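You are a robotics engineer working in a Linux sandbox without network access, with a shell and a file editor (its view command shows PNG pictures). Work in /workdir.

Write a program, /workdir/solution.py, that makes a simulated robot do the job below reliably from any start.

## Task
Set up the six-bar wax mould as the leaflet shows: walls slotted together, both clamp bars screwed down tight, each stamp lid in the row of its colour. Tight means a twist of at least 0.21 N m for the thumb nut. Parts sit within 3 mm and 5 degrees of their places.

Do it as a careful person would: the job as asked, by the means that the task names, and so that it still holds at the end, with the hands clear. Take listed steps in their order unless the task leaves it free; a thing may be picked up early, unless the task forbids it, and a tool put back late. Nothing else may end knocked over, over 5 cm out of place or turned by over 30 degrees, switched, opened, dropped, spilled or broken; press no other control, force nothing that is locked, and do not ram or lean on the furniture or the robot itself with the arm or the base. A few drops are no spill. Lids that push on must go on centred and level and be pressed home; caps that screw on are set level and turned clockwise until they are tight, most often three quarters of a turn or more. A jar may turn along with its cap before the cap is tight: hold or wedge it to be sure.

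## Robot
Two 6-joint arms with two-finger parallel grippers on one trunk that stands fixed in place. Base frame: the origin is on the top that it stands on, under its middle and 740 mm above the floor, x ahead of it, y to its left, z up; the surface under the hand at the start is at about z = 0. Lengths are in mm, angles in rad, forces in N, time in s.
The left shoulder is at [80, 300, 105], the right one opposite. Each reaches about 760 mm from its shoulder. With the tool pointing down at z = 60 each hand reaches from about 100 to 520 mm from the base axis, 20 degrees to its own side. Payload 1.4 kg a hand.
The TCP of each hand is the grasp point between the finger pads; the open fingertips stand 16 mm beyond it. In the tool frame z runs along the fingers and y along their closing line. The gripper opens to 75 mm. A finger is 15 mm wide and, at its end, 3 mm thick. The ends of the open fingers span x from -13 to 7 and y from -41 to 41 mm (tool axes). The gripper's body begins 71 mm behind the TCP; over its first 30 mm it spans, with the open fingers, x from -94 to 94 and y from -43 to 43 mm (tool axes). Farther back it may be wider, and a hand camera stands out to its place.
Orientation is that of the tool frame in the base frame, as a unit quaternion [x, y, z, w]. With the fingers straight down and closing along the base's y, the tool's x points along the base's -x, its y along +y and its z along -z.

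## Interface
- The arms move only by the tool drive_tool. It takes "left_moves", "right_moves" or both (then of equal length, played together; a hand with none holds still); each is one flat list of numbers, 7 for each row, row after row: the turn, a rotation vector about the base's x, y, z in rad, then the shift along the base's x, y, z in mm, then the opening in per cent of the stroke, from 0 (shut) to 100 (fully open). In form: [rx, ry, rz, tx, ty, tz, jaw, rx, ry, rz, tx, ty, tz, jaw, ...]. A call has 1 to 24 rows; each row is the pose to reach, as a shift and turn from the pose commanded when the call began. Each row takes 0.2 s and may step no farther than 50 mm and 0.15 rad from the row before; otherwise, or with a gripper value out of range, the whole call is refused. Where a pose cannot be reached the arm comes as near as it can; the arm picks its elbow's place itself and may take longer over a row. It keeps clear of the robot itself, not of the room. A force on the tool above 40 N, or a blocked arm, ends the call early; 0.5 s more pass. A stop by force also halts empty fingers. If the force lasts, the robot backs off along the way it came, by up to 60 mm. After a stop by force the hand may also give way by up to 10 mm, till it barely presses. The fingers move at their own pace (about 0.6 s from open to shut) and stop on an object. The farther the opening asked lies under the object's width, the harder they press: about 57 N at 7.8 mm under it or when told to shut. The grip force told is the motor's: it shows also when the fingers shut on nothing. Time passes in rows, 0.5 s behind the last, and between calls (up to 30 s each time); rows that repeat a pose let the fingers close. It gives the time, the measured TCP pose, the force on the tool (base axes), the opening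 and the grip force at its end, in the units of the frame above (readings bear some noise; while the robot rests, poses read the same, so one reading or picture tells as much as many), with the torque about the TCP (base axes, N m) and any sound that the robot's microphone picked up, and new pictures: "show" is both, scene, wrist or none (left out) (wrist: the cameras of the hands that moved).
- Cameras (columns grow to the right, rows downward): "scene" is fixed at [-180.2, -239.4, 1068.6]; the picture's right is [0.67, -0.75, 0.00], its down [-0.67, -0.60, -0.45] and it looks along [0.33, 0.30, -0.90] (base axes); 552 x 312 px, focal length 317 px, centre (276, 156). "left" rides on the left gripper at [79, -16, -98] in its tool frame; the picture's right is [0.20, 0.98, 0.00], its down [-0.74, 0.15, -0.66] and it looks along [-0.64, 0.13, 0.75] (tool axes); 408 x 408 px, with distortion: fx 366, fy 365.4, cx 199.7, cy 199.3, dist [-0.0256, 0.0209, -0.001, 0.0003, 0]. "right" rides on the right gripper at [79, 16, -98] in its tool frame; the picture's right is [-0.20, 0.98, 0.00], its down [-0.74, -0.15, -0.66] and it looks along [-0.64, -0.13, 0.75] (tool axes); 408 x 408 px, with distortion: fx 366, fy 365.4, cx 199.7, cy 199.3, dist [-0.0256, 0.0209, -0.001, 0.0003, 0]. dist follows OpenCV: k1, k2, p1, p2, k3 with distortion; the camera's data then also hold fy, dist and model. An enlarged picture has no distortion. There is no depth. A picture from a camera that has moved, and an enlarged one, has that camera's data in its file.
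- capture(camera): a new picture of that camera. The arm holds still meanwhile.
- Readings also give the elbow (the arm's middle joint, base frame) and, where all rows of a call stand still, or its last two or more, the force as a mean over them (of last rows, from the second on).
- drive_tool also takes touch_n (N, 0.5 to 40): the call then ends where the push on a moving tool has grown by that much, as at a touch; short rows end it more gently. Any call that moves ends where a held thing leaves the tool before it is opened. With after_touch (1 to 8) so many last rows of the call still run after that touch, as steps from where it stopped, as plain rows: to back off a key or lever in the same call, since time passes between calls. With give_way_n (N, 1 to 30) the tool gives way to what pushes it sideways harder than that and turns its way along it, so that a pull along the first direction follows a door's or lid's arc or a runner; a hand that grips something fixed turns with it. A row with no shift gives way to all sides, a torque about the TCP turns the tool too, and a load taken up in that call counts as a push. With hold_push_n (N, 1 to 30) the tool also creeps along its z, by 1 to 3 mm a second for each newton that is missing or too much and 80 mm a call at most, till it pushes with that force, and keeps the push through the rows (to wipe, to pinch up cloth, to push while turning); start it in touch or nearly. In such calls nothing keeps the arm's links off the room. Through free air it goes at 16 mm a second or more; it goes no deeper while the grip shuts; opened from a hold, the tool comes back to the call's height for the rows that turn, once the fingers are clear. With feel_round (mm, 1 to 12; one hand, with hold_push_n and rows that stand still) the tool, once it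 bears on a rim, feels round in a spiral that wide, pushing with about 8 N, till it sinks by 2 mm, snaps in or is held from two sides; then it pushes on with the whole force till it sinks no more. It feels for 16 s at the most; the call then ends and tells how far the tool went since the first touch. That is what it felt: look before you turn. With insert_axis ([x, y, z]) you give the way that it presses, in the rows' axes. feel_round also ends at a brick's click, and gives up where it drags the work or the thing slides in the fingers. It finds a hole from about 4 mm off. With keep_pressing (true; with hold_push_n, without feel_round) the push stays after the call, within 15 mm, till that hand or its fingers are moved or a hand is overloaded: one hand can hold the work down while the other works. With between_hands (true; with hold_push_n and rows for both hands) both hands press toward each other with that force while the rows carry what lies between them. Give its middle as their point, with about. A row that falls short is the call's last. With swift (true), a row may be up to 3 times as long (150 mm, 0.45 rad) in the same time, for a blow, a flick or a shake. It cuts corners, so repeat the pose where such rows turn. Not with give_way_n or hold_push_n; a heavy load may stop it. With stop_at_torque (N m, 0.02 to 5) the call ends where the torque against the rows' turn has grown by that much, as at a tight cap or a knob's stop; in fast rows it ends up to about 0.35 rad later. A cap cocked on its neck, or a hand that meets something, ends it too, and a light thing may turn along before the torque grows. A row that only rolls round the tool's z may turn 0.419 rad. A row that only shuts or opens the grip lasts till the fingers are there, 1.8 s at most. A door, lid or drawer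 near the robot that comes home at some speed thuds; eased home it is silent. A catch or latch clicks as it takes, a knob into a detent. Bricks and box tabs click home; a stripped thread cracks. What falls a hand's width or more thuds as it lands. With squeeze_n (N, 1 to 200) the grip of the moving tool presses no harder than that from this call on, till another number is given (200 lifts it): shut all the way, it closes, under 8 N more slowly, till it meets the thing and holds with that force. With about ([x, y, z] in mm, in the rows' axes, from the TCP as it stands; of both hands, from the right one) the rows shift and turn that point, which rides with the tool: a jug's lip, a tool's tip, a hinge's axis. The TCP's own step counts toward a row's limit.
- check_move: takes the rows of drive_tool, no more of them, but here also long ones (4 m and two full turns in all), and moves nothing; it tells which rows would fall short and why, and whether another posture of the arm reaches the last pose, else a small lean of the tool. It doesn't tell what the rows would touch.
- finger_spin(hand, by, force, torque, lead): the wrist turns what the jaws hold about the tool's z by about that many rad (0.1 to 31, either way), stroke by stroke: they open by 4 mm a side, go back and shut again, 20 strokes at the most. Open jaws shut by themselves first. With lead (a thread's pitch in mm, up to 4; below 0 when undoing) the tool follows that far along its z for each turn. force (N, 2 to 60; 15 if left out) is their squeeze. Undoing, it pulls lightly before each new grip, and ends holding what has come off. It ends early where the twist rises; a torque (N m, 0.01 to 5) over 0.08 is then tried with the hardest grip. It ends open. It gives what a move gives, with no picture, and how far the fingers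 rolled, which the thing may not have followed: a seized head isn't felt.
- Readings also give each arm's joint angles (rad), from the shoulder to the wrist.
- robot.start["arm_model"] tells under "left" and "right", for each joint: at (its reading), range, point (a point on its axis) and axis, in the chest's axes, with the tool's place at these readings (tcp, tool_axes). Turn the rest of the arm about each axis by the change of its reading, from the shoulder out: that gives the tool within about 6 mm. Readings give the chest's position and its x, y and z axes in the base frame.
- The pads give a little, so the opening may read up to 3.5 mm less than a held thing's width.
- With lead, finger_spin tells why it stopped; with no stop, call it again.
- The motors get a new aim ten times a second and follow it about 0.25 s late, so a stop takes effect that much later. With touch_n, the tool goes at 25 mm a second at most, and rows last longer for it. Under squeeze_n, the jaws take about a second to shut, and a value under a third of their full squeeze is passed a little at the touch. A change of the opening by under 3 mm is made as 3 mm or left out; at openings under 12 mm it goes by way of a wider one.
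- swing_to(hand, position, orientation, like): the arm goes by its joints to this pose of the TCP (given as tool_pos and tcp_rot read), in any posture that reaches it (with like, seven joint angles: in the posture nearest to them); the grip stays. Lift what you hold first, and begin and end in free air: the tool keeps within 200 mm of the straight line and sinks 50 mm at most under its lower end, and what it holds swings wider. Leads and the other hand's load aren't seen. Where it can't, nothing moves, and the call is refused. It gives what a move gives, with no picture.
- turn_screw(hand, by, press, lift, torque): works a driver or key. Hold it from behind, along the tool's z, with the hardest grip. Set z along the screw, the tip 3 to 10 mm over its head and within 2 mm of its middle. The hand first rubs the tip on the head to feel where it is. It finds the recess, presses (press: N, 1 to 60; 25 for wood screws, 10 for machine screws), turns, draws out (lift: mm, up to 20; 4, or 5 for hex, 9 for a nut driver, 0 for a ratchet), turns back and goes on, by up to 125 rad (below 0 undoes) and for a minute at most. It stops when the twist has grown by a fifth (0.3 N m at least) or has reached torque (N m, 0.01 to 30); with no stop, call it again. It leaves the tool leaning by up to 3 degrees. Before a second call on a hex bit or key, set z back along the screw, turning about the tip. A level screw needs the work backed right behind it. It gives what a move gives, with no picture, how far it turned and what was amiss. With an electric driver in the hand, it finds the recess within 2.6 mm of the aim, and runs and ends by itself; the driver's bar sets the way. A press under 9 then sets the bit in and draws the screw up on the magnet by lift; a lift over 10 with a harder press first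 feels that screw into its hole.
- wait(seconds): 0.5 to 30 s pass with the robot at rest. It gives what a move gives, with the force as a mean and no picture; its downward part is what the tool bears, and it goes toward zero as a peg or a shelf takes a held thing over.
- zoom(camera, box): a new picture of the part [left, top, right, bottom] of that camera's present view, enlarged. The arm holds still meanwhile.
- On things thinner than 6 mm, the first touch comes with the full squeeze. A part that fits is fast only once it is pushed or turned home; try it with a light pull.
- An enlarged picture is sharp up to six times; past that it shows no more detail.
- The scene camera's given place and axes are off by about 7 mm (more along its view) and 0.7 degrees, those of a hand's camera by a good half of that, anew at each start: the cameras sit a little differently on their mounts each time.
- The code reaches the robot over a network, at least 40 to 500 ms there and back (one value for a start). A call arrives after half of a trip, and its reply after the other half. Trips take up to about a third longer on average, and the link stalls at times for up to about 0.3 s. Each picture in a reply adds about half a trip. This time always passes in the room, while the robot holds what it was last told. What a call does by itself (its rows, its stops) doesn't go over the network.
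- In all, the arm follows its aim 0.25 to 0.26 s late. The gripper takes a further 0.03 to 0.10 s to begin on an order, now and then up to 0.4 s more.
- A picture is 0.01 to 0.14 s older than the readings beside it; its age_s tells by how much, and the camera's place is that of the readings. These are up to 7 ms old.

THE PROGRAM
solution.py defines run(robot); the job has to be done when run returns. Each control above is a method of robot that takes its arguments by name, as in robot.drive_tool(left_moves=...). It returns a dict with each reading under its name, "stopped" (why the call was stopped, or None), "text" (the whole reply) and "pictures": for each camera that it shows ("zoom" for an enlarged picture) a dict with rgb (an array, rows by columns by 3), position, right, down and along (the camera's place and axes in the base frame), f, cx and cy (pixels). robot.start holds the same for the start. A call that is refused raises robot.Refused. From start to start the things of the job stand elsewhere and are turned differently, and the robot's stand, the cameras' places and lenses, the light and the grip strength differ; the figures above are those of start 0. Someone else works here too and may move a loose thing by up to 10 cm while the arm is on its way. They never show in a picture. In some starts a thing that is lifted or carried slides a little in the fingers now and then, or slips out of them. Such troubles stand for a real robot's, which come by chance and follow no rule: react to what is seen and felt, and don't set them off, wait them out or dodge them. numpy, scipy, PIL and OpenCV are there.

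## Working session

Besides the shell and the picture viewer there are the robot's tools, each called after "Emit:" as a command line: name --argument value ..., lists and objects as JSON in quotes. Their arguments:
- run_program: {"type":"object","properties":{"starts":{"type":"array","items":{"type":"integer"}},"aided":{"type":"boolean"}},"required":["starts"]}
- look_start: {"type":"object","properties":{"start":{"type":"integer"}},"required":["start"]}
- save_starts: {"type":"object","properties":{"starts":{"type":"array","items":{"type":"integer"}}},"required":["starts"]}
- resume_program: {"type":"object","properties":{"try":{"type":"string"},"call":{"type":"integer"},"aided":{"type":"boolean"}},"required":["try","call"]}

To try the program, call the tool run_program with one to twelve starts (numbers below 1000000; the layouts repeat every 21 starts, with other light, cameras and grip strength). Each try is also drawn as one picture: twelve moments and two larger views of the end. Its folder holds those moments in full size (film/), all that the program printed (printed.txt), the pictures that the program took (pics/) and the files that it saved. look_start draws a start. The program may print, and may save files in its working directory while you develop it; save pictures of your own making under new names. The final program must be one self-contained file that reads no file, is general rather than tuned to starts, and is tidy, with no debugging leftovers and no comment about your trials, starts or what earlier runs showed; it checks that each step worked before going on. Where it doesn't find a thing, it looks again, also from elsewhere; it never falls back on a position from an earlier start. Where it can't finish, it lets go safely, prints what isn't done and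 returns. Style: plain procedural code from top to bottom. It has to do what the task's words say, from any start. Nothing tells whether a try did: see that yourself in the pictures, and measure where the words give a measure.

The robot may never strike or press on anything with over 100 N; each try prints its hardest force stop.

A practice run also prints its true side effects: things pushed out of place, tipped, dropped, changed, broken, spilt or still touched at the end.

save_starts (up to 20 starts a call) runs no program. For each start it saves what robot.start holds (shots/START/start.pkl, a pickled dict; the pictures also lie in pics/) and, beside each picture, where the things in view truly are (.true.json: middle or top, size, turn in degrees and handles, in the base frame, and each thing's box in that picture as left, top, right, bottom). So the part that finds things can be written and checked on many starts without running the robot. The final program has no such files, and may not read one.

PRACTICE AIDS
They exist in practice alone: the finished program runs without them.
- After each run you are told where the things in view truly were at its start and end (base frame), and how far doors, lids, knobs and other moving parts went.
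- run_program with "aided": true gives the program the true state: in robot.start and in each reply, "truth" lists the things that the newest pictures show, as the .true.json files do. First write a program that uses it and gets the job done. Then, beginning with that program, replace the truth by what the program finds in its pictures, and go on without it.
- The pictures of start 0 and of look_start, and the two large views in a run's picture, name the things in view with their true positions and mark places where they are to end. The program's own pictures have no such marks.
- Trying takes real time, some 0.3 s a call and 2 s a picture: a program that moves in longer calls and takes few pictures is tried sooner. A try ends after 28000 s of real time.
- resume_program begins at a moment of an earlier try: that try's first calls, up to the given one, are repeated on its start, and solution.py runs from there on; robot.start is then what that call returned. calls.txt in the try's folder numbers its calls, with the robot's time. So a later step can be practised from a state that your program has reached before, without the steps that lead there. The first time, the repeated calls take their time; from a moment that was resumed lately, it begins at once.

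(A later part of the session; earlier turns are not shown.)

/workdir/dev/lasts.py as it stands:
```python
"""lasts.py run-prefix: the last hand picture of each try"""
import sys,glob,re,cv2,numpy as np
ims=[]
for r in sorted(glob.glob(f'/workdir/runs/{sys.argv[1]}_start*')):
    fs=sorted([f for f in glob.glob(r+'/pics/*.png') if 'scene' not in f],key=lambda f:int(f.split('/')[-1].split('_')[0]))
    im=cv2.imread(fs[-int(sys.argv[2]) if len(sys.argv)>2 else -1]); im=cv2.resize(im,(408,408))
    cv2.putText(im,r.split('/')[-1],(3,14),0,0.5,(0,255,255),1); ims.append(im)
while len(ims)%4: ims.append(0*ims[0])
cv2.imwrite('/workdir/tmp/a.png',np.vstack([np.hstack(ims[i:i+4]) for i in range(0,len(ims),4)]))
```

Emit:
run_program --starts '[152750,807769,514694,530635,865619,852430,189323,829550,714078,801120,612063,881256]'

```text
start 152750: the program ran to its end; ended at 1941 s after 1724 calls; force stops 0; side effects: none; picture: runs/082_start152750/film.png
truly, at the start (base frame, mm): long mould wall middle [276.0, 212.0, 21.0], turned 0.0 degrees; long mould wall middle [276.0, 248.0, 21.0], turned 0.0 degrees; long mould wall middle [276.0, 284.0, 21.0], turned 0.0 degrees; short mould wall middle [276.0, 320.0, 18.0], turned 0.0 degrees; short mould wall middle [276.0, 356.0, 18.0], turned 0.0 degrees; short mould wall middle [276.0, 392.0, 18.0], turned 0.0 degrees; short mould wall middle [212.0, 485.0, 14.0], turned 21.0 degrees; clamp bar middle [87.0, -3.0, 6.0], turned -83.0 degrees; clamp bar middle [156.0, 19.0, 6.0], turned -87.0 degrees; stamp lid middle [398.0, -229.0, 16.0], turned -91.0 degrees; stamp lid middle [200.0, -515.0, 16.0], turned -153.0 degrees; stamp lid middle [366.0, -356.0, 16.0], turned -167.0 degrees; stamp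 lid middle [219.0, -411.0, 16.0], turned -161.0 degrees; stamp lid middle [320.0, -229.0, 16.0], turned -86.0 degrees; stamp lid middle [540.0, -401.0, 16.0], turned 68.0 degrees; leaflet middle [550.0, -35.0, 133.0], turned -88.0 degrees
truly, at the end (base frame, mm): long mould wall middle [301.0, 0.0, 27.0], turned -90.0 degrees; long mould wall middle [238.0, 1.0, 27.0], turned -90.0 degrees; short mould wall middle [302.0, 46.0, 30.0], turned 0.0 degrees; short mould wall middle [301.0, 136.0, 30.0], turned 0.0 degrees; short mould wall middle [302.0, -135.0, 30.0], turned -180.0 degrees; clamp bar middle [223.0, -1.0, 44.0], turned -90.0 degrees; clamp bar middle [379.0, 1.0, 44.0], turned -90.0 degrees; stamp lid middle [333.0, 90.0, 54.0], turned 90.0 degrees; stamp lid middle [270.0, 0.0, 54.0], turned -90.0 degrees; stamp lid middle [333.0, 1.0, 54.0], turned -90.0 degrees; stamp lid middle [333.0, -89.0, 54.0], turned -90.0 degrees; stamp lid middle [269.0, -90.0, 54.0], turned -90.0 degrees
The mould is set up.

start 807769: the program ran to its end; ended at 2089 s after 1585 calls; force stops 0; side effects: none; picture: runs/082_start807769/film.png
truly, at the start (base frame, mm): long mould wall middle [376.0, 212.0, 21.0], turned 0.0 degrees; long mould wall middle [376.0, 248.0, 21.0], turned 0.0 degrees; long mould wall middle [376.0, 284.0, 21.0], turned 0.0 degrees; short mould wall middle [376.0, 356.0, 18.0], turned 0.0 degrees; short mould wall middle [376.0, 392.0, 18.0], turned 0.0 degrees; short mould wall middle [376.0, 428.0, 18.0], turned 0.0 degrees; clamp bar middle [185.0, 13.0, 6.0], turned -86.0 degrees; clamp bar middle [106.0, -43.0, 6.0], turned -98.0 degrees; stamp lid middle [383.0, -412.0, 16.0], turned 4.0 degrees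; stamp lid middle [278.0, -417.0, 16.0], turned -84.0 degrees; stamp lid middle [654.0, -266.0, 16.0], turned -112.0 degrees; stamp lid middle [306.0, -240.0, 16.0], turned 95.0 degrees; stamp lid middle [397.0, -265.0, 16.0], turned -102.0 degrees; stamp lid middle [575.0, -396.0, 16.0], turned 48.0 degrees; thumb nut middle [250.0, 24.0, 9.0], turned 171.0 degrees; thumb nut middle [176.0, -217.0, 9.0], turned 41.0 degrees
truly, at the end (base frame, mm): long mould wall middle [464.0, 0.0, 27.0], turned -90.0 degrees; long mould wall middle [338.0, 0.0, 27.0], turned -90.0 degrees; long mould wall middle [401.0, 0.0, 27.0], turned -90.0 degrees; short mould wall middle [401.0, 45.0, 30.0], turned 180.0 degrees; short mould wall middle [401.0, -45.0, 30.0], turned 0.0 degrees; short mould wall middle [401.0, 135.0, 30.0], turned 0.0 degrees; short mould wall middle [401.0, -135.0, 30.0], turned 0.0 degrees; clamp bar middle [479.0, 0.0, 44.0], turned -90.0 degrees; clamp bar middle [323.0, -1.0, 44.0], turned -90.0 degrees; stamp lid middle [432.0, 90.0, 54.0], turned 90.0 degrees; stamp lid middle [369.0, 90.0, 54.0], turned -90.0 degrees; stamp lid middle [369.0, 0.0, 54.0], turned -90.0 degrees; stamp lid middle [432.0, 0.0, 54.0], turned -90.0 degrees; stamp lid middle [432.0, -90.0, 54.0], turned -90.0 degrees; stamp lid middle [369.0, -90.0, 54.0], turned 90.0 degrees; thumb nut middle [479.0, 0.0, 59.0], turned 148.0 degrees
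The mould is set up.

start 514694: the program ran to its end; ended at 2215 s after 1210 calls; force stops 0; side effects: none; picture: runs/082_start514694/film.png
truly, at the start (base frame, mm): long mould wall middle [376.0, 212.0, 21.0], turned 0.0 degrees; long mould wall middle [376.0, 248.0, 21.0], turned 0.0 degrees; long mould wall middle [376.0, 284.0, 21.0], turned 0.0 degrees; short mould wall middle [376.0, 320.0, 18.0], turned 0.0 degrees; short mould wall middle [376.0, 356.0, 18.0], turned 0.0 degrees; short mould wall middle [376.0, 392.0, 18.0], turned 0.0 degrees; clamp bar middle [134.0, 58.0, 6.0], turned 98.0 degrees; clamp bar middle [262.0, -17.0, 6.0], turned -91.0 degrees; stamp lid middle [598.0, -287.0, 16.0], turned 47.0 degrees; stamp lid middle [324.0, -483.0, 16.0], turned 160.0 degrees; stamp lid middle [422.0, -386.0, 16.0], turned -2.0 degrees; stamp lid middle [323.0, -230.0, 16.0], turned 146.0 degrees; stamp lid middle [461.0, -257.0, 16.0], turned -120.0 degrees; stamp lid middle [482.0, -492.0, 16.0], turned -176.0 degrees; thumb nut middle [234.0, -316.0, 9.0], turned -130.0 degrees; thumb nut middle [365.0, -324.0, 9.0], turned 176.0 degrees
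truly, at the end (base frame, mm): long mould wall middle [464.0, 0.0, 27.0], turned -90.0 degrees; long mould wall middle [338.0, 0.0, 27.0], turned -90.0 degrees; long mould wall middle [401.0, 0.0, 27.0], turned -90.0 degrees; short mould wall middle [401.0, -45.0, 30.0], turned 0.0 degrees; short mould wall middle [401.0, 45.0, 30.0], turned 0.0 degrees; short mould wall middle [401.0, 135.0, 30.0], turned 0.0 degrees; short mould wall middle [401.0, -135.0, 30.0], turned 180.0 degrees; clamp bar middle [324.0, 1.0, 44.0], turned 90.0 degrees; clamp bar middle [479.0, 0.0, 44.0], turned -90.0 degrees; stamp lid middle [370.0, 90.0, 54.0], turned 90.0 degrees; stamp lid middle [433.0, 90.0, 54.0], turned -90.0 degrees; stamp lid middle [370.0, 0.0, 54.0], turned 90.0 degrees; stamp lid middle [433.0, -1.0, 54.0], turned 90.0 degrees; stamp lid middle [432.0, -90.0, 54.0], turned -90.0 degrees; stamp lid middle [369.0, -90.0, 54.0], turned 90.0 degrees; thumb nut middle [323.0, 0.0, 59.0], turned -142.0 degrees
The mould is set up.

start 530635: the program ran to its end; ended at 2082 s after 1492 calls; force stops 0; side effects: none; picture: runs/082_start530635/film.png
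truly, at the start (base frame, mm): long mould wall middle [376.0, 212.0, 21.0], turned 0.0 degrees; long mould wall middle [376.0, 248.0, 21.0], turned 0.0 degrees; long mould wall middle [376.0, 284.0, 21.0], turned 0.0 degrees; short mould wall middle [484.0, 503.0, 14.0], turned 173.0 degrees; short mould wall middle [376.0, 356.0, 18.0], turned 0.0 degrees; short mould wall middle [376.0, 392.0, 18.0], turned 0.0 degrees; short mould wall middle [376.0, 428.0, 18.0], turned 0.0 degrees; clamp bar middle [177.0, 27.0, 6.0], turned -90.0 degrees; clamp bar middle [245.0, 2.0, 6.0], turned -93.0 degrees; stamp lid middle [303.0, -252.0, 16.0], turned 63.0 degrees; stamp lid middle [187.0, -395.0, 16.0], turned 67.0 degrees; stamp lid middle [375.0, -374.0, 16.0], turned -76.0 degrees; stamp lid middle [460.0, -259.0, 16.0], turned -30.0 degrees; stamp lid middle [549.0, -398.0, 16.0], turned -26.0 degrees; thumb nut middle [303.0, -367.0, 9.0], turned 84.0 degrees; thumb nut middle [53.0, -81.0, 9.0], turned 24.0 degrees
truly, at the end (base frame, mm): long mould wall middle [464.0, 0.0, 27.0], turned -90.0 degrees; long mould wall middle [338.0, 0.0, 27.0], turned -90.0 degrees; long mould wall middle [401.0, 0.0, 27.0], turned -90.0 degrees; short mould wall middle [402.0, 135.0, 30.0], turned 180.0 degrees; short mould wall middle [401.0, -45.0, 30.0], turned 0.0 degrees; short mould wall middle [401.0, 45.0, 30.0], turned 0.0 degrees; short mould wall middle [401.0, -135.0, 30.0], turned 0.0 degrees; clamp bar middle [479.0, 0.0, 44.0], turned -90.0 degrees; clamp bar middle [323.0, 0.0, 44.0], turned -91.0 degrees; stamp lid middle [370.0, 90.0, 54.0], turned 90.0 degrees; stamp lid middle [432.0, 0.0, 54.0], turned -90.0 degrees; stamp lid middle [432.0, -90.0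, 54.0], turned 90.0 degrees; stamp lid middle [369.0, -90.0, 54.0], turned 90.0 degrees; thumb nut middle [479.0, 0.0, 58.0], turned 50.0 degrees
The mould is set up.

start 865619: the program ran to its end; ended at 1900 s after 1578 calls; force stops 0; side effects: none; picture: runs/082_start865619/film.png
truly, at the start (base frame, mm): long mould wall middle [376.0, 212.0, 21.0], turned 0.0 degrees; long mould wall middle [376.0, 248.0, 21.0], turned 0.0 degrees; long mould wall middle [376.0, 284.0, 21.0], turned 0.0 degrees; short mould wall middle [376.0, 320.0, 18.0], turned 0.0 degrees; short mould wall middle [376.0, 356.0, 18.0], turned 0.0 degrees; short mould wall middle [415.0, 508.0, 14.0], turned -141.0 degrees; short mould wall middle [376.0, 428.0, 18.0], turned 0.0 degrees; clamp bar middle [198.0, 11.0, 6.0], turned -91.0 degrees; clamp bar middle [247.0, 4.0, 6.0], turned -89.0 degrees; stamp lid middle [475.0, -258.0, 16.0], turned -91.0 degrees; stamp lid middle [362.0, -360.0, 16.0], turned -4.0 degrees; stamp lid middle [203.0, -288.0, 16.0], turned 19.0 degrees; stamp lid middle [309.0, -245.0, 16.0], turned -80.0 degrees; stamp lid middle [393.0, -250.0, 16.0], turned -90.0 degrees; stamp lid middle [501.0, -428.0, 16.0], turned -179.0 degrees; thumb nut middle [128.0, -68.0, 9.0], turned -81.0 degrees
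truly, at the end (base frame, mm): long mould wall middle [464.0, 0.0, 27.0], turned -90.0 degrees; long mould wall middle [338.0, 0.0, 27.0], turned -90.0 degrees; long mould wall middle [401.0, 0.0, 27.0], turned -90.0 degrees; short mould wall middle [401.0, -44.0, 30.0], turned 0.0 degrees; short mould wall middle [401.0, 46.0, 30.0], turned 0.0 degrees; short mould wall middle [402.0, -135.0, 30.0], turned -180.0 degrees; clamp bar middle [479.0, 0.0, 44.0], turned -90.0 degrees; clamp bar middle [323.0, 1.0, 44.0], turned -90.0 degrees; stamp lid middle [370.0, 90.0, 54.0], turned -90.0 degrees; stamp lid middle [432.0, 90.0, 54.0], turned 90.0 degrees; stamp lid middle [370.0, 0.0, 54.0], turned 90.0 degrees; stamp lid middle [432.0, 0.0, 54.0], turned -90.0 degrees; stamp lid middle [432.0, -89.0, 54.0], turned -90.0 degrees; stamp lid middle [370.0, -90.0, 54.0], turned -90.0 degrees; thumb nut middle [479.0, 0.0, 59.0], turned -15.0 degrees; thumb nut middle [323.0, 0.0, 59.0], turned 135.0 degrees
The mould is set up.

start 852430: the program ran to its end; ended at 2009 s after 1961 calls; force stops 0; side effects: none; picture: runs/082_start852430/film.png
truly, at the start (base frame, mm): long mould wall middle [376.0, 412.0, 21.0], turned 0.0 degrees; long mould wall middle [376.0, 448.0, 21.0], turned 0.0 degrees; long mould wall middle [376.0, 484.0, 21.0], turned 0.0 degrees; short mould wall middle [376.0, 520.0, 18.0], turned 0.0 degrees; short mould wall middle [376.0, 556.0, 18.0], turned 0.0 degrees; short mould wall middle [376.0, 592.0, 18.0], turned 0.0 degrees; short mould wall middle [325.0, 710.0, 14.0], turned 179.0 degrees; clamp bar middle [176.0, 311.0, 6.0], turned 94.0 degrees; clamp bar middle [265.0, 182.0, 6.0], turned -90.0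 degrees; stamp lid middle [528.0, -67.0, 16.0], turned -91.0 degrees; stamp lid middle [217.0, -51.0, 16.0], turned 87.0 degrees; stamp lid middle [395.0, -146.0, 16.0], turned -78.0 degrees; stamp lid middle [400.0, -19.0, 16.0], turned -14.0 degrees; stamp lid middle [78.0, -140.0, 16.0], turned -139.0 degrees; stamp lid middle [559.0, -186.0, 16.0], turned 59.0 degrees; thumb nut middle [290.0, -90.0, 9.0], turned 88.0 degrees
truly, at the end (base frame, mm): long mould wall middle [464.0, 200.0, 27.0], turned 90.0 degrees; long mould wall middle [401.0, 200.0, 27.0], turned -90.0 degrees; long mould wall middle [338.0, 200.0, 27.0], turned -90.0 degrees; short mould wall middle [402.0, 65.0, 30.0], turned 0.0 degrees; short mould wall middle [401.0, 155.0, 30.0], turned 0.0 degrees; short mould wall middle [402.0, 245.0, 30.0], turned 0.0 degrees; short mould wall middle [402.0, 335.0, 30.0], turned -180.0 degrees; clamp bar middle [323.0, 199.0, 44.0], turned 89.0 degrees; clamp bar middle [479.0, 200.0, 44.0], turned 90.0 degrees; stamp lid middle [370.0, 290.0, 54.0], turned -90.0 degrees; stamp lid middle [432.0, 290.0, 54.0], turned 90.0 degrees; stamp lid middle [370.0, 200.0, 54.0], turned -90.0 degrees; stamp lid middle [432.0, 200.0, 54.0], turned 90.0 degrees; stamp lid middle [433.0, 111.0, 54.0], turned -90.0 degrees; stamp lid middle [370.0, 110.0, 54.0], turned 90.0 degrees; thumb nut middle [479.0, 200.0, 58.0], turned -104.0 degrees
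The mould is set up.

start 189323: the program ran to its end; ended at 2156 s after 1096 calls; force stops 0; side effects: none; picture: runs/082_start189323/film.png
truly, at the start (base frame, mm): long mould wall middle [376.0, 412.0, 21.0], turned 0.0 degrees; long mould wall middle [376.0, 448.0, 21.0], turned 0.0 degrees; long mould wall middle [376.0, 484.0, 21.0], turned 0.0 degrees; short mould wall middle [397.0, 707.0, 14.0], turned 140.0 degrees; short mould wall middle [376.0, 556.0, 18.0], turned 0.0 degrees; short mould wall middle [376.0, 592.0, 18.0], turned 0.0 degrees; clamp bar middle [119.0, 65.0, 6.0], turned 89.0 degrees; clamp bar middle [248.0, 220.0, 6.0], turned -90.0 degrees; stamp lid middle [494.0, -27.0, 16.0], turned -82.0 degrees; stamp lid middle [347.0, -161.0, 16.0], turned -166.0 degrees; stamp lid middle [315.0, -261.0, 16.0], turned -2.0 degrees; stamp lid middle [274.0, -35.0, 16.0], turned -16.0 degrees; stamp lid middle [378.0, -22.0, 16.0], turned 102.0 degrees; stamp lid middle [646.0, -90.0, 16.0], turned -5.0 degrees; thumb nut middle [183.0, -169.0, 9.0], turned 4.0 degrees; thumb nut middle [470.0, -134.0, 9.0], turned -117.0 degrees
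truly, at the end (base frame, mm): long mould wall middle [464.0, 200.0, 27.0], turned 90.0 degrees; long mould wall middle [401.0, 200.0, 27.0], turned -90.0 degrees; long mould wall middle [338.0, 200.0, 27.0], turned -90.0 degrees; short mould wall middle [402.0, 335.0, 30.0], turned 180.0 degrees; short mould wall middle [402.0, 65.0, 30.0], turned 0.0 degrees; short mould wall middle [402.0, 155.0, 30.0], turned 0.0 degrees; short mould wall middle [402.0, 245.0, 30.0], turned 0.0 degrees; clamp bar middle [323.0, 200.0, 44.0], turned 90.0 degrees; clamp bar middle [479.0, 200.0, 44.0], turned 90.0 degrees; stamp lid middle [432.0, 290.0, 54.0], turned 90.0 degrees; stamp lid middle [370.0, 290.0, 54.0], turned -90.0 degrees; stamp lid middle [370.0, 200.0, 54.0], turned 89.0 degrees; stamp lid middle [432.0, 200.0, 54.0], turned -90.0 degrees; stamp lid middle [433.0, 110.0, 54.0], turned -90.0 degrees; stamp lid middle [369.0, 110.0, 54.0], turned 90.0 degrees; thumb nut middle [479.0, 200.0, 58.0], turned 32.0 degrees
The mould is set up.

start 829550: the program ran to its end; ended at 2313 s after 1425 calls; force stops 0; side effects: none; picture: runs/082_start829550/film.png
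truly, at the start (base frame, mm): long mould wall middle [376.0, 412.0, 21.0], turned 0.0 degrees; long mould wall middle [376.0, 448.0, 21.0], turned 0.0 degrees; long mould wall middle [376.0, 484.0, 21.0], turned 0.0 degrees; short mould wall middle [397.0, 707.0, 14.0], turned 140.0 degrees; short mould wall middle [376.0, 556.0, 18.0], turned 0.0 degrees; short mould wall middle [376.0, 592.0, 18.0], turned 0.0 degrees; short mould wall middle [376.0, 628.0, 18.0], turned 0.0 degrees; clamp bar middle [119.0, 65.0, 6.0], turned 89.0 degrees; clamp bar middle [248.0, 220.0, 6.0], turned -90.0 degrees; stamp lid middle [494.0, -27.0, 16.0], turned -82.0 degrees; stamp lid middle [347.0, -161.0, 16.0], turned -166.0 degrees; stamp lid middle [315.0, -261.0, 16.0], turned -2.0 degrees; stamp lid middle [274.0, -35.0, 16.0], turned -16.0 degrees; stamp lid middle [378.0, -22.0, 16.0], turned 102.0 degrees; stamp lid middle [646.0, -90.0, 16.0], turned -5.0 degrees; thumb nut middle [183.0, -169.0, 9.0], turned 4.0 degrees
truly, at the end (base frame, mm): long mould wall middle [464.0, 200.0, 27.0], turned 90.0 degrees; long mould wall middle [401.0, 200.0, 27.0], turned -90.0 degrees; long mould wall middle [338.0, 200.0, 27.0], turned -90.0 degrees; short mould wall middle [402.0, 335.0, 30.0], turned 180.0 degrees; short mould wall middle [401.0, 65.0, 30.0], turned 0.0 degrees; short mould wall middle [401.0, 155.0, 30.0], turned 0.0 degrees; short mould wall middle [401.0, 245.0, 30.0], turned 0.0 degrees; clamp bar middle [323.0, 199.0, 44.0], turned 90.0 degrees; clamp bar middle [479.0, 201.0, 44.0], turned 90.0 degrees; stamp lid middle [432.0, 289.0, 54.0], turned 90.0 degrees; stamp lid middle [369.0, 290.0, 54.0], turned -90.0 degrees; stamp lid middle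 [370.0, 200.0, 54.0], turned 90.0 degrees; stamp lid middle [433.0, 200.0, 54.0], turned -90.0 degrees; stamp lid middle [432.0, 111.0, 54.0], turned -90.0 degrees; stamp lid middle [370.0, 110.0, 54.0], turned 90.0 degrees; thumb nut middle [479.0, 200.0, 58.0], turned 36.0 degrees
The mould is set up.

start 714078: the program ran to its end; ended at 1965 s after 1335 calls; force stops 0; side effects: none; picture: runs/082_start714078/film.png
truly, at the start (base frame, mm): long mould wall middle [376.0, 412.0, 21.0], turned 0.0 degrees; long mould wall middle [376.0, 448.0, 21.0], turned 0.0 degrees; long mould wall middle [376.0, 484.0, 21.0], turned 0.0 degrees; short mould wall middle [376.0, 520.0, 18.0], turned 0.0 degrees; short mould wall middle [376.0, 556.0, 18.0], turned 0.0 degrees; short mould wall middle [305.0, 681.0, 14.0], turned 10.0 degrees; short mould wall middle [376.0, 628.0, 18.0], turned 0.0 degrees; clamp bar middle [189.0, 199.0, 6.0], turned -93.0 degrees; clamp bar middle [250.0, 231.0, 6.0], turned -86.0 degrees; stamp lid middle [125.0, -156.0, 16.0], turned -67.0 degrees; stamp lid middle [322.0, -208.0, 16.0], turned -16.0 degrees; stamp lid middle [534.0, -216.0, 16.0], turned -47.0 degrees; thumb nut middle [104.0, 42.0, 9.0], turned -152.0 degrees; leaflet middle [651.0, 207.0, 133.0], turned -91.0 degrees
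truly, at the end (base frame, mm): long mould wall middle [464.0, 200.0, 27.0], turned 90.0 degrees; long mould wall middle [401.0, 200.0, 27.0], turned -90.0 degrees; long mould wall middle [338.0, 200.0, 27.0], turned -90.0 degrees; short mould wall middle [401.0, 155.0, 30.0], turned 0.0 degrees; short mould wall middle [401.0, 245.0, 30.0], turned 0.0 degrees; short mould wall middle [402.0, 335.0, 30.0], turned 0.0 degrees; clamp bar middle [323.0, 199.0, 44.0], turned -90.0 degrees; clamp bar middle [479.0, 201.0, 44.0], turned 90.0 degrees; stamp lid middle [369.0, 290.0, 54.0], turned -90.0 degrees; stamp lid middle [432.0, 290.0, 54.0], turned 90.0 degrees; stamp lid middle [369.0, 200.0, 54.0], turned 90.0 degrees; stamp lid middle [432.0, 199.0, 54.0], turned -90.0 degrees; stamp lid middle [432.0, 110.0, 54.0], turned -90.0 degrees; stamp lid middle [369.0, 109.0, 54.0], turned -90.0 degrees; thumb nut middle [479.0, 200.0, 59.0], turned -62.0 degrees; thumb nut middle [323.0, 200.0, 59.0], turned -61.0 degrees
The mould is set up.

start 801120: the program ran to its end; ended at 2352 s after 1438 calls; force stops 0; side effects: none; picture: runs/082_start801120/film.png
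truly, at the start (base frame, mm): long mould wall middle [376.0, 212.0, 21.0], turned 0.0 degrees; long mould wall middle [376.0, 248.0, 21.0], turned 0.0 degrees; long mould wall middle [376.0, 284.0, 21.0], turned 0.0 degrees; short mould wall middle [376.0, 320.0, 18.0], turned 0.0 degrees; short mould wall middle [376.0, 356.0, 18.0], turned 0.0 degrees; short mould wall middle [330.0, 518.0, 14.0], turned -29.0 degrees; short mould wall middle [376.0, 428.0, 18.0], turned 0.0 degrees; clamp bar middle [169.0, 25.0, 6.0], turned -90.0 degrees; clamp bar middle [231.0, 8.0, 6.0], turned -100.0 degrees; stamp lid middle [483.0, -283.0, 16.0], turned -101.0 degrees; stamp lid middle [314.0, -395.0, 16.0], turned 179.0 degrees; stamp lid middle [165.0, -404.0, 16.0], turned -16.0 degrees; stamp lid middle [281.0, -271.0, 16.0], turned -81.0 degrees; stamp lid middle [386.0, -284.0, 16.0], turned -85.0 degrees; stamp lid middle [582.0, -448.0, 16.0], turned 118.0 degrees; thumb nut middle [99.0, -40.0, 9.0], turned 57.0 degrees
truly, at the end (base frame, mm): long mould wall middle [464.0, 0.0, 27.0], turned -90.0 degrees; long mould wall middle [338.0, 0.0, 27.0], turned -90.0 degrees; long mould wall middle [401.0, 0.0, 27.0], turned -90.0 degrees; short mould wall middle [401.0, -45.0, 30.0], turned 0.0 degrees; short mould wall middle [401.0, 45.0, 30.0], turned 0.0 degrees; short mould wall middle [401.0, 135.0, 30.0], turned 0.0 degrees; short mould wall middle [401.0, -135.0, 30.0], turned 0.0 degrees; clamp bar middle [479.0, 0.0, 44.0], turned -90.0 degrees; clamp bar middle [323.0, -1.0, 44.0], turned -89.0 degrees; stamp lid middle [432.0, 90.0, 54.0], turned -90.0 degrees; stamp lid middle [369.0, 90.0, 54.0], turned -90.0 degrees; stamp lid middle [369.0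, 0.0, 54.0], turned -90.0 degrees; stamp lid middle [432.0, 0.0, 54.0], turned 90.0 degrees; stamp lid middle [432.0, -90.0, 54.0], turned -90.0 degrees; stamp lid middle [369.0, -90.0, 54.0], turned 90.0 degrees; thumb nut middle [479.0, 0.0, 59.0], turned -166.0 degrees
The mould is set up.

start 612063: the program ran to its end; ended at 2238 s after 1336 calls; force stops 0; side effects: none; picture: runs/082_start612063/film.png
truly, at the start (base frame, mm): long mould wall middle [376.0, 512.0, 21.0], turned 0.0 degrees; long mould wall middle [376.0, 548.0, 21.0], turned 0.0 degrees; long mould wall middle [376.0, 584.0, 21.0], turned 0.0 degrees; short mould wall middle [376.0, 620.0, 18.0], turned 0.0 degrees; short mould wall middle [464.0, 842.0, 14.0], turned 131.0 degrees; short mould wall middle [376.0, 692.0, 18.0], turned 0.0 degrees; short mould wall middle [376.0, 728.0, 18.0], turned 0.0 degrees; clamp bar middle [126.0, 467.0, 6.0], turned -175.0 degrees; clamp bar middle [254.0, 237.0, 6.0], turned 95.0 degrees; stamp lid middle [511.0, -16.0, 16.0], turned 6.0 degrees; stamp lid middle [231.0, -161.0, 16.0], turned -156.0 degrees; stamp lid middle [353.0, -154.0, 16.0], turned -73.0 degrees; stamp lid middle [230.0, -13.0, 16.0], turned -38.0 degrees; stamp lid middle [134.0, 126.0, 16.0], turned -109.0 degrees; stamp lid middle [644.0, -59.0, 16.0], turned 139.0 degrees; thumb nut middle [339.0, 25.0, 9.0], turned 130.0 degrees
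truly, at the end (base frame, mm): long mould wall middle [464.0, 300.0, 27.0], turned -90.0 degrees; long mould wall middle [401.0, 300.0, 27.0], turned 90.0 degrees; long mould wall middle [338.0, 300.0, 27.0], turned 90.0 degrees; short mould wall middle [401.0, 165.0, 30.0], turned 0.0 degrees; short mould wall middle [401.0, 435.0, 30.0], turned -180.0 degrees; short mould wall middle [401.0, 345.0, 30.0], turned 0.0 degrees; clamp bar middle [323.0, 300.0, 44.0], turned -90.0 degrees; clamp bar middle [479.0, 301.0, 44.0], turned -90.0 degrees; stamp lid middle [370.0, 390.0, 54.0], turned 90.0 degrees; stamp lid middle [432.0, 390.0, 54.0], turned -90.0 degrees; stamp lid middle [369.0, 301.0, 54.0], turned -90.0 degrees; stamp lid middle [432.0, 300.0, 54.0], turned -90.0 degrees; stamp lid middle [433.0, 210.0, 54.0], turned 90.0 degrees; stamp lid middle [369.0, 210.0, 54.0], turned -90.0 degrees; thumb nut middle [479.0, 300.0, 58.0], turned 121.0 degrees; thumb nut middle [323.0, 300.0, 58.0], turned 32.0 degrees
The mould is set up.

start 881256: the program ran to its end; ended at 2144 s after 1295 calls; force stops 0; side effects: none; picture: runs/082_start881256/film.png
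truly, at the start (base frame, mm): long mould wall middle [376.0, 212.0, 21.0], turned 0.0 degrees; long mould wall middle [376.0, 248.0, 21.0], turned 0.0 degrees; long mould wall middle [376.0, 284.0, 21.0], turned 0.0 degrees; short mould wall middle [376.0, 320.0, 18.0], turned 0.0 degrees; short mould wall middle [376.0, 356.0, 18.0], turned 0.0 degrees; short mould wall middle [330.0, 518.0, 14.0], turned -29.0 degrees; short mould wall middle [376.0, 428.0, 18.0], turned 0.0 degrees; clamp bar middle [169.0, 25.0, 6.0], turned -90.0 degrees; clamp bar middle [231.0, 8.0, 6.0], turned -100.0 degrees; stamp lid middle [483.0, -283.0, 16.0], turned -101.0 degrees; stamp lid middle [314.0, -395.0, 16.0], turned 179.0 degrees; stamp lid middle [165.0, -404.0, 16.0], turned -16.0 degrees; stamp lid middle [281.0, -271.0, 16.0], turned -81.0 degrees; stamp lid middle [386.0, -284.0, 16.0], turned -85.0 degrees; stamp lid middle [582.0, -448.0, 16.0], turned 118.0 degrees; thumb nut middle [338.0, -506.0, 9.0], turned 119.0 degrees
truly, at the end (base frame, mm): long mould wall middle [464.0, 0.0, 27.0], turned -90.0 degrees; long mould wall middle [338.0, 0.0, 27.0], turned -90.0 degrees; long mould wall middle [401.0, 0.0, 27.0], turned -90.0 degrees; short mould wall middle [401.0, 45.0, 30.0], turned 0.0 degrees; short mould wall middle [401.0, 135.0, 30.0], turned 0.0 degrees; clamp bar middle [479.0, -1.0, 44.0], turned -90.0 degrees; clamp bar middle [323.0, -1.0, 44.0], turned -90.0 degrees; stamp lid middle [432.0, 90.0, 54.0], turned -90.0 degrees; stamp lid middle [369.0, 89.0, 54.0], turned -90.0 degrees; stamp lid middle [369.0, -1.0, 54.0], turned -90.0 degrees; stamp lid middle [432.0, 0.0, 54.0], turned 90.0 degrees; stamp lid middle [432.0, -90.0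, 54.0], turned -90.0 degrees; thumb nut middle [479.0, 0.0, 59.0], turned -167.0 degrees; thumb nut middle [323.0, 0.0, 59.0], turned -40.0 degrees
The mould is set up.
```

```bash
cd /workdir && python3 dev/lasts.py 082 && ls runs/082_start152750 runs/082_start152750/film && python3 - <<'EOF'
import glob,cv2,numpy as np
ims=[]
for r in sorted(glob.glob('/workdir/runs/082_start*')):
    fs=sorted(glob.glob(r+'/film/*'))
    print(r,[f.split('/')[-1] for f in fs][-3:])
EOF
```

```text
runs/082_start152750:
calls.txt
film
film.png
pics
printed.txt
solution.py

runs/082_start152750/film:
00_0s.png
01_51s.png
02_105s.png
03_168s.png
04_271s.png
05_452s.png
06_694s.png
07_857s.png
08_1058s.png
09_1310s.png
10_1614s.png
11_1941s.png
/workdir/runs/082_start152750 ['09_1310s.png', '10_1614s.png', '11_1941s.png']
/workdir/runs/082_start189323 ['09_1388s.png', '10_1809s.png', '11_2156s.png']
/workdir/runs/082_start514694 ['09_1508s.png', '10_1859s.png', '11_2215s.png']
/workdir/runs/082_start530635 ['09_1434s.png', '10_1767s.png', '11_2082s.png']
/workdir/runs/082_start612063 ['09_1405s.png', '10_1822s.png', '11_2238s.png']
/workdir/runs/082_start714078 ['09_1357s.png', '10_1672s.png', '11_1965s.png']
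/workdir/runs/082_start801120 ['09_1619s.png', '10_1994s.png', '11_2352s.png']
/workdir/runs/082_start807769 ['09_1413s.png', '10_1743s.png', '11_2089s.png']
/workdir/runs/082_start829550 ['09_1516s.png', '10_2076s.png', '11_2313s.png']
/workdir/runs/082_start852430 ['09_1341s.png', '10_1651s.png', '11_2009s.png']
/workdir/runs/082_start865619 ['09_1308s.png', '10_1616s.png', '11_1900s.png']
/workdir/runs/082_start881256 ['09_1488s.png', '10_1832s.png', '11_2144s.png']
```

View /workdir/tmp/a.png

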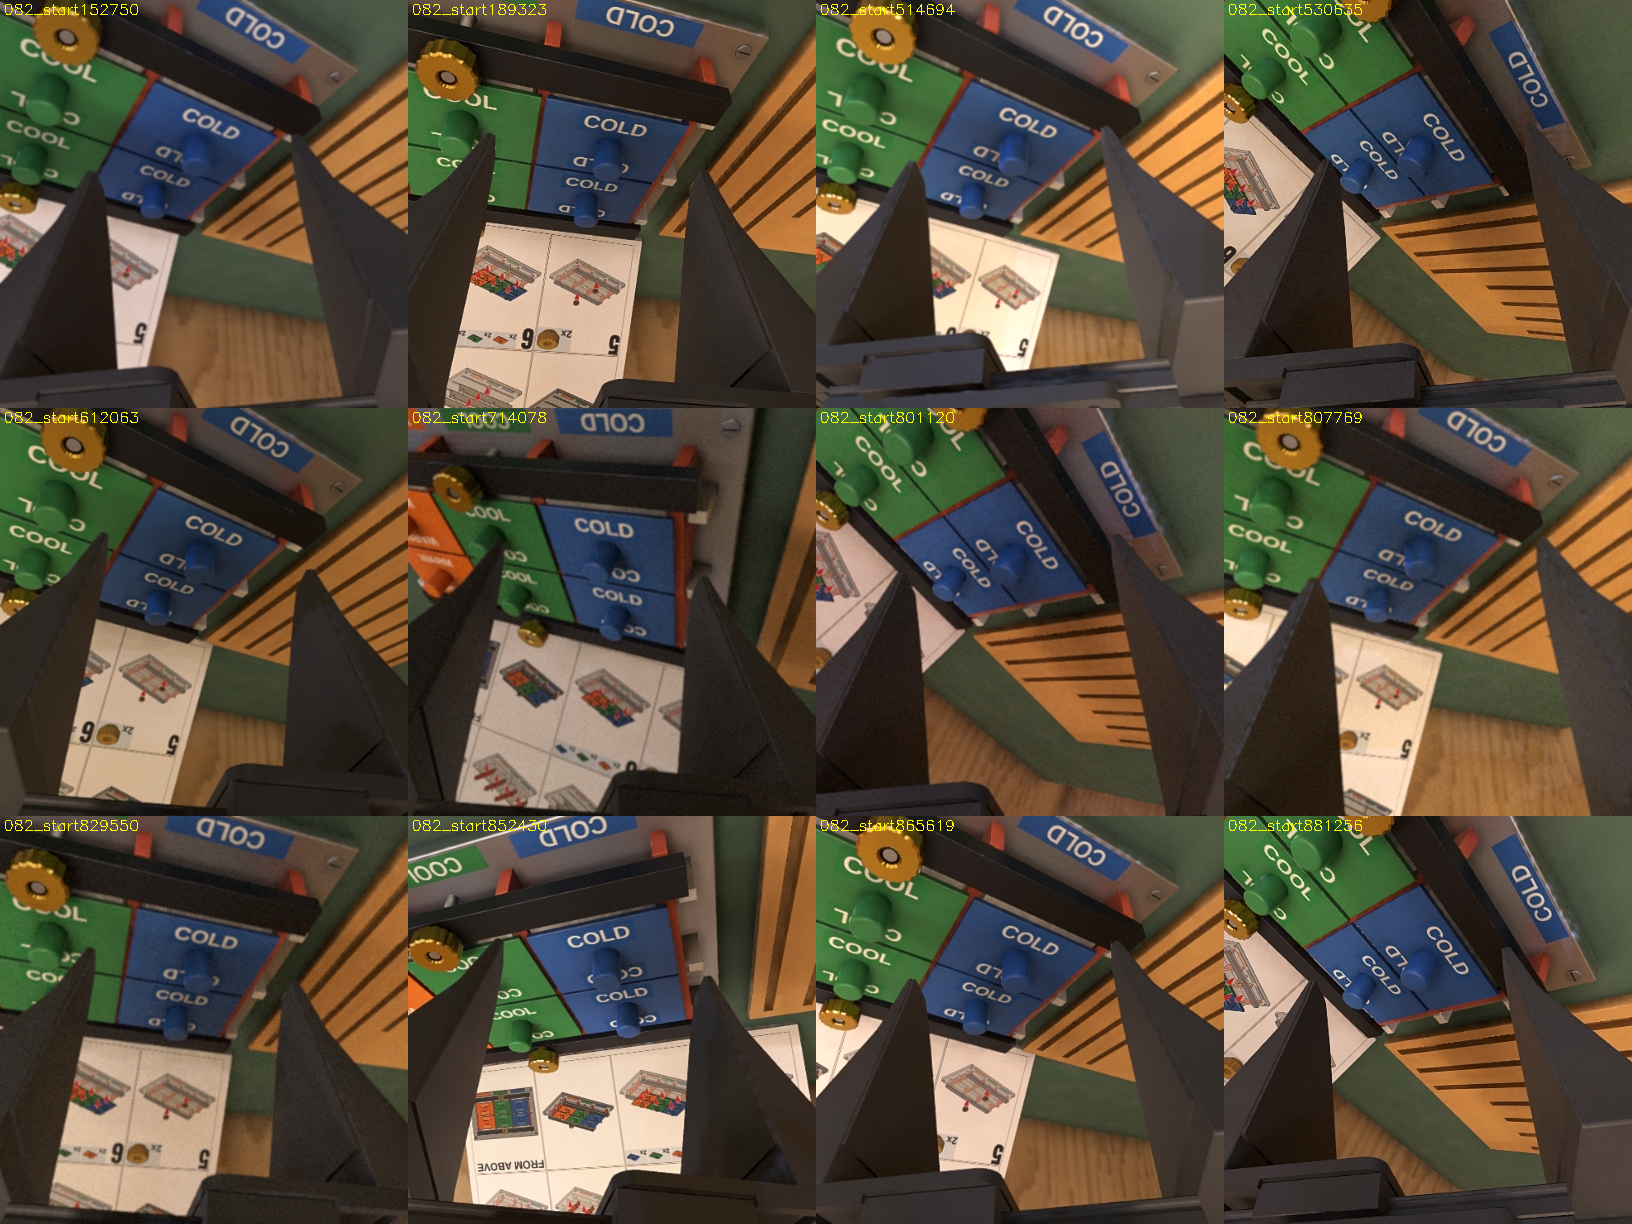

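```bash
cd /workdir && python3 - <<'EOF'
import glob,cv2,numpy as np
r=sorted(glob.glob('/workdir/runs/082_start*'))
im=cv2.imread(r[0]+'/film.png'); print(im.shape)
im=cv2.imread(sorted(glob.glob(r[0]+'/film/*'))[-1]); print(im.shape)
EOF
```

```text
(1000, 1280, 3)
(400, 640, 3)
```

View /workdir/runs/082_start152750/film.png

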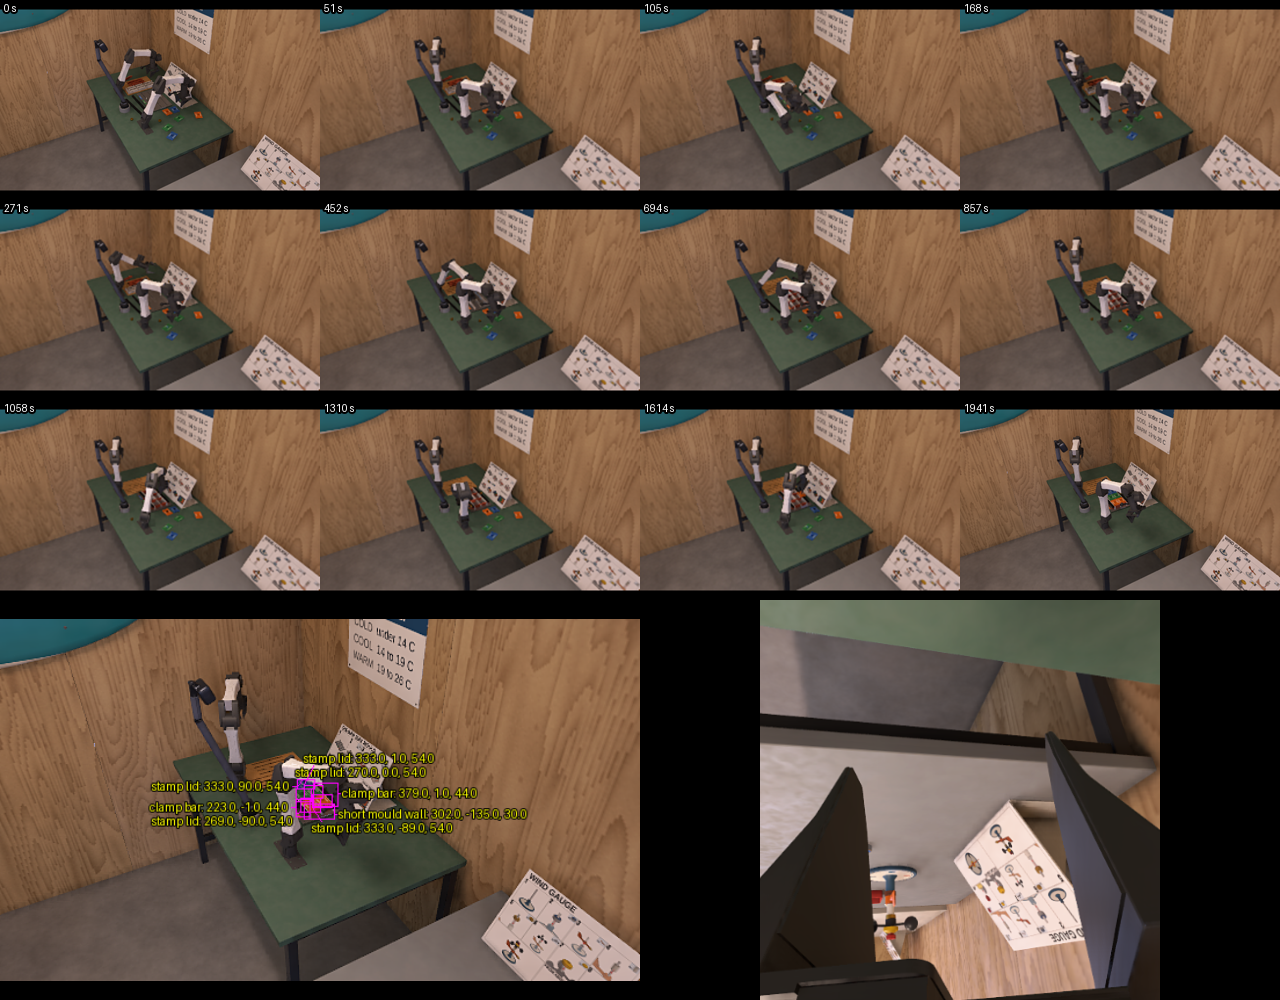

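```bash
cd /workdir && python3 -c "
import random
random.seed(83)
out=[]
for l in (0,1,2,3,6,9,10,11,13,14,16,1):
    while True:
        x=random.randrange(1000,1000000)
        if x%21==l: out.append(x); break
print(out)"; cmp solution.py tmp/final_082.py
```

```text
[47523, 985006, 789518, 753420, 853131, 607329, 991084, 680306, 105853, 913325, 151678, 298432]
```

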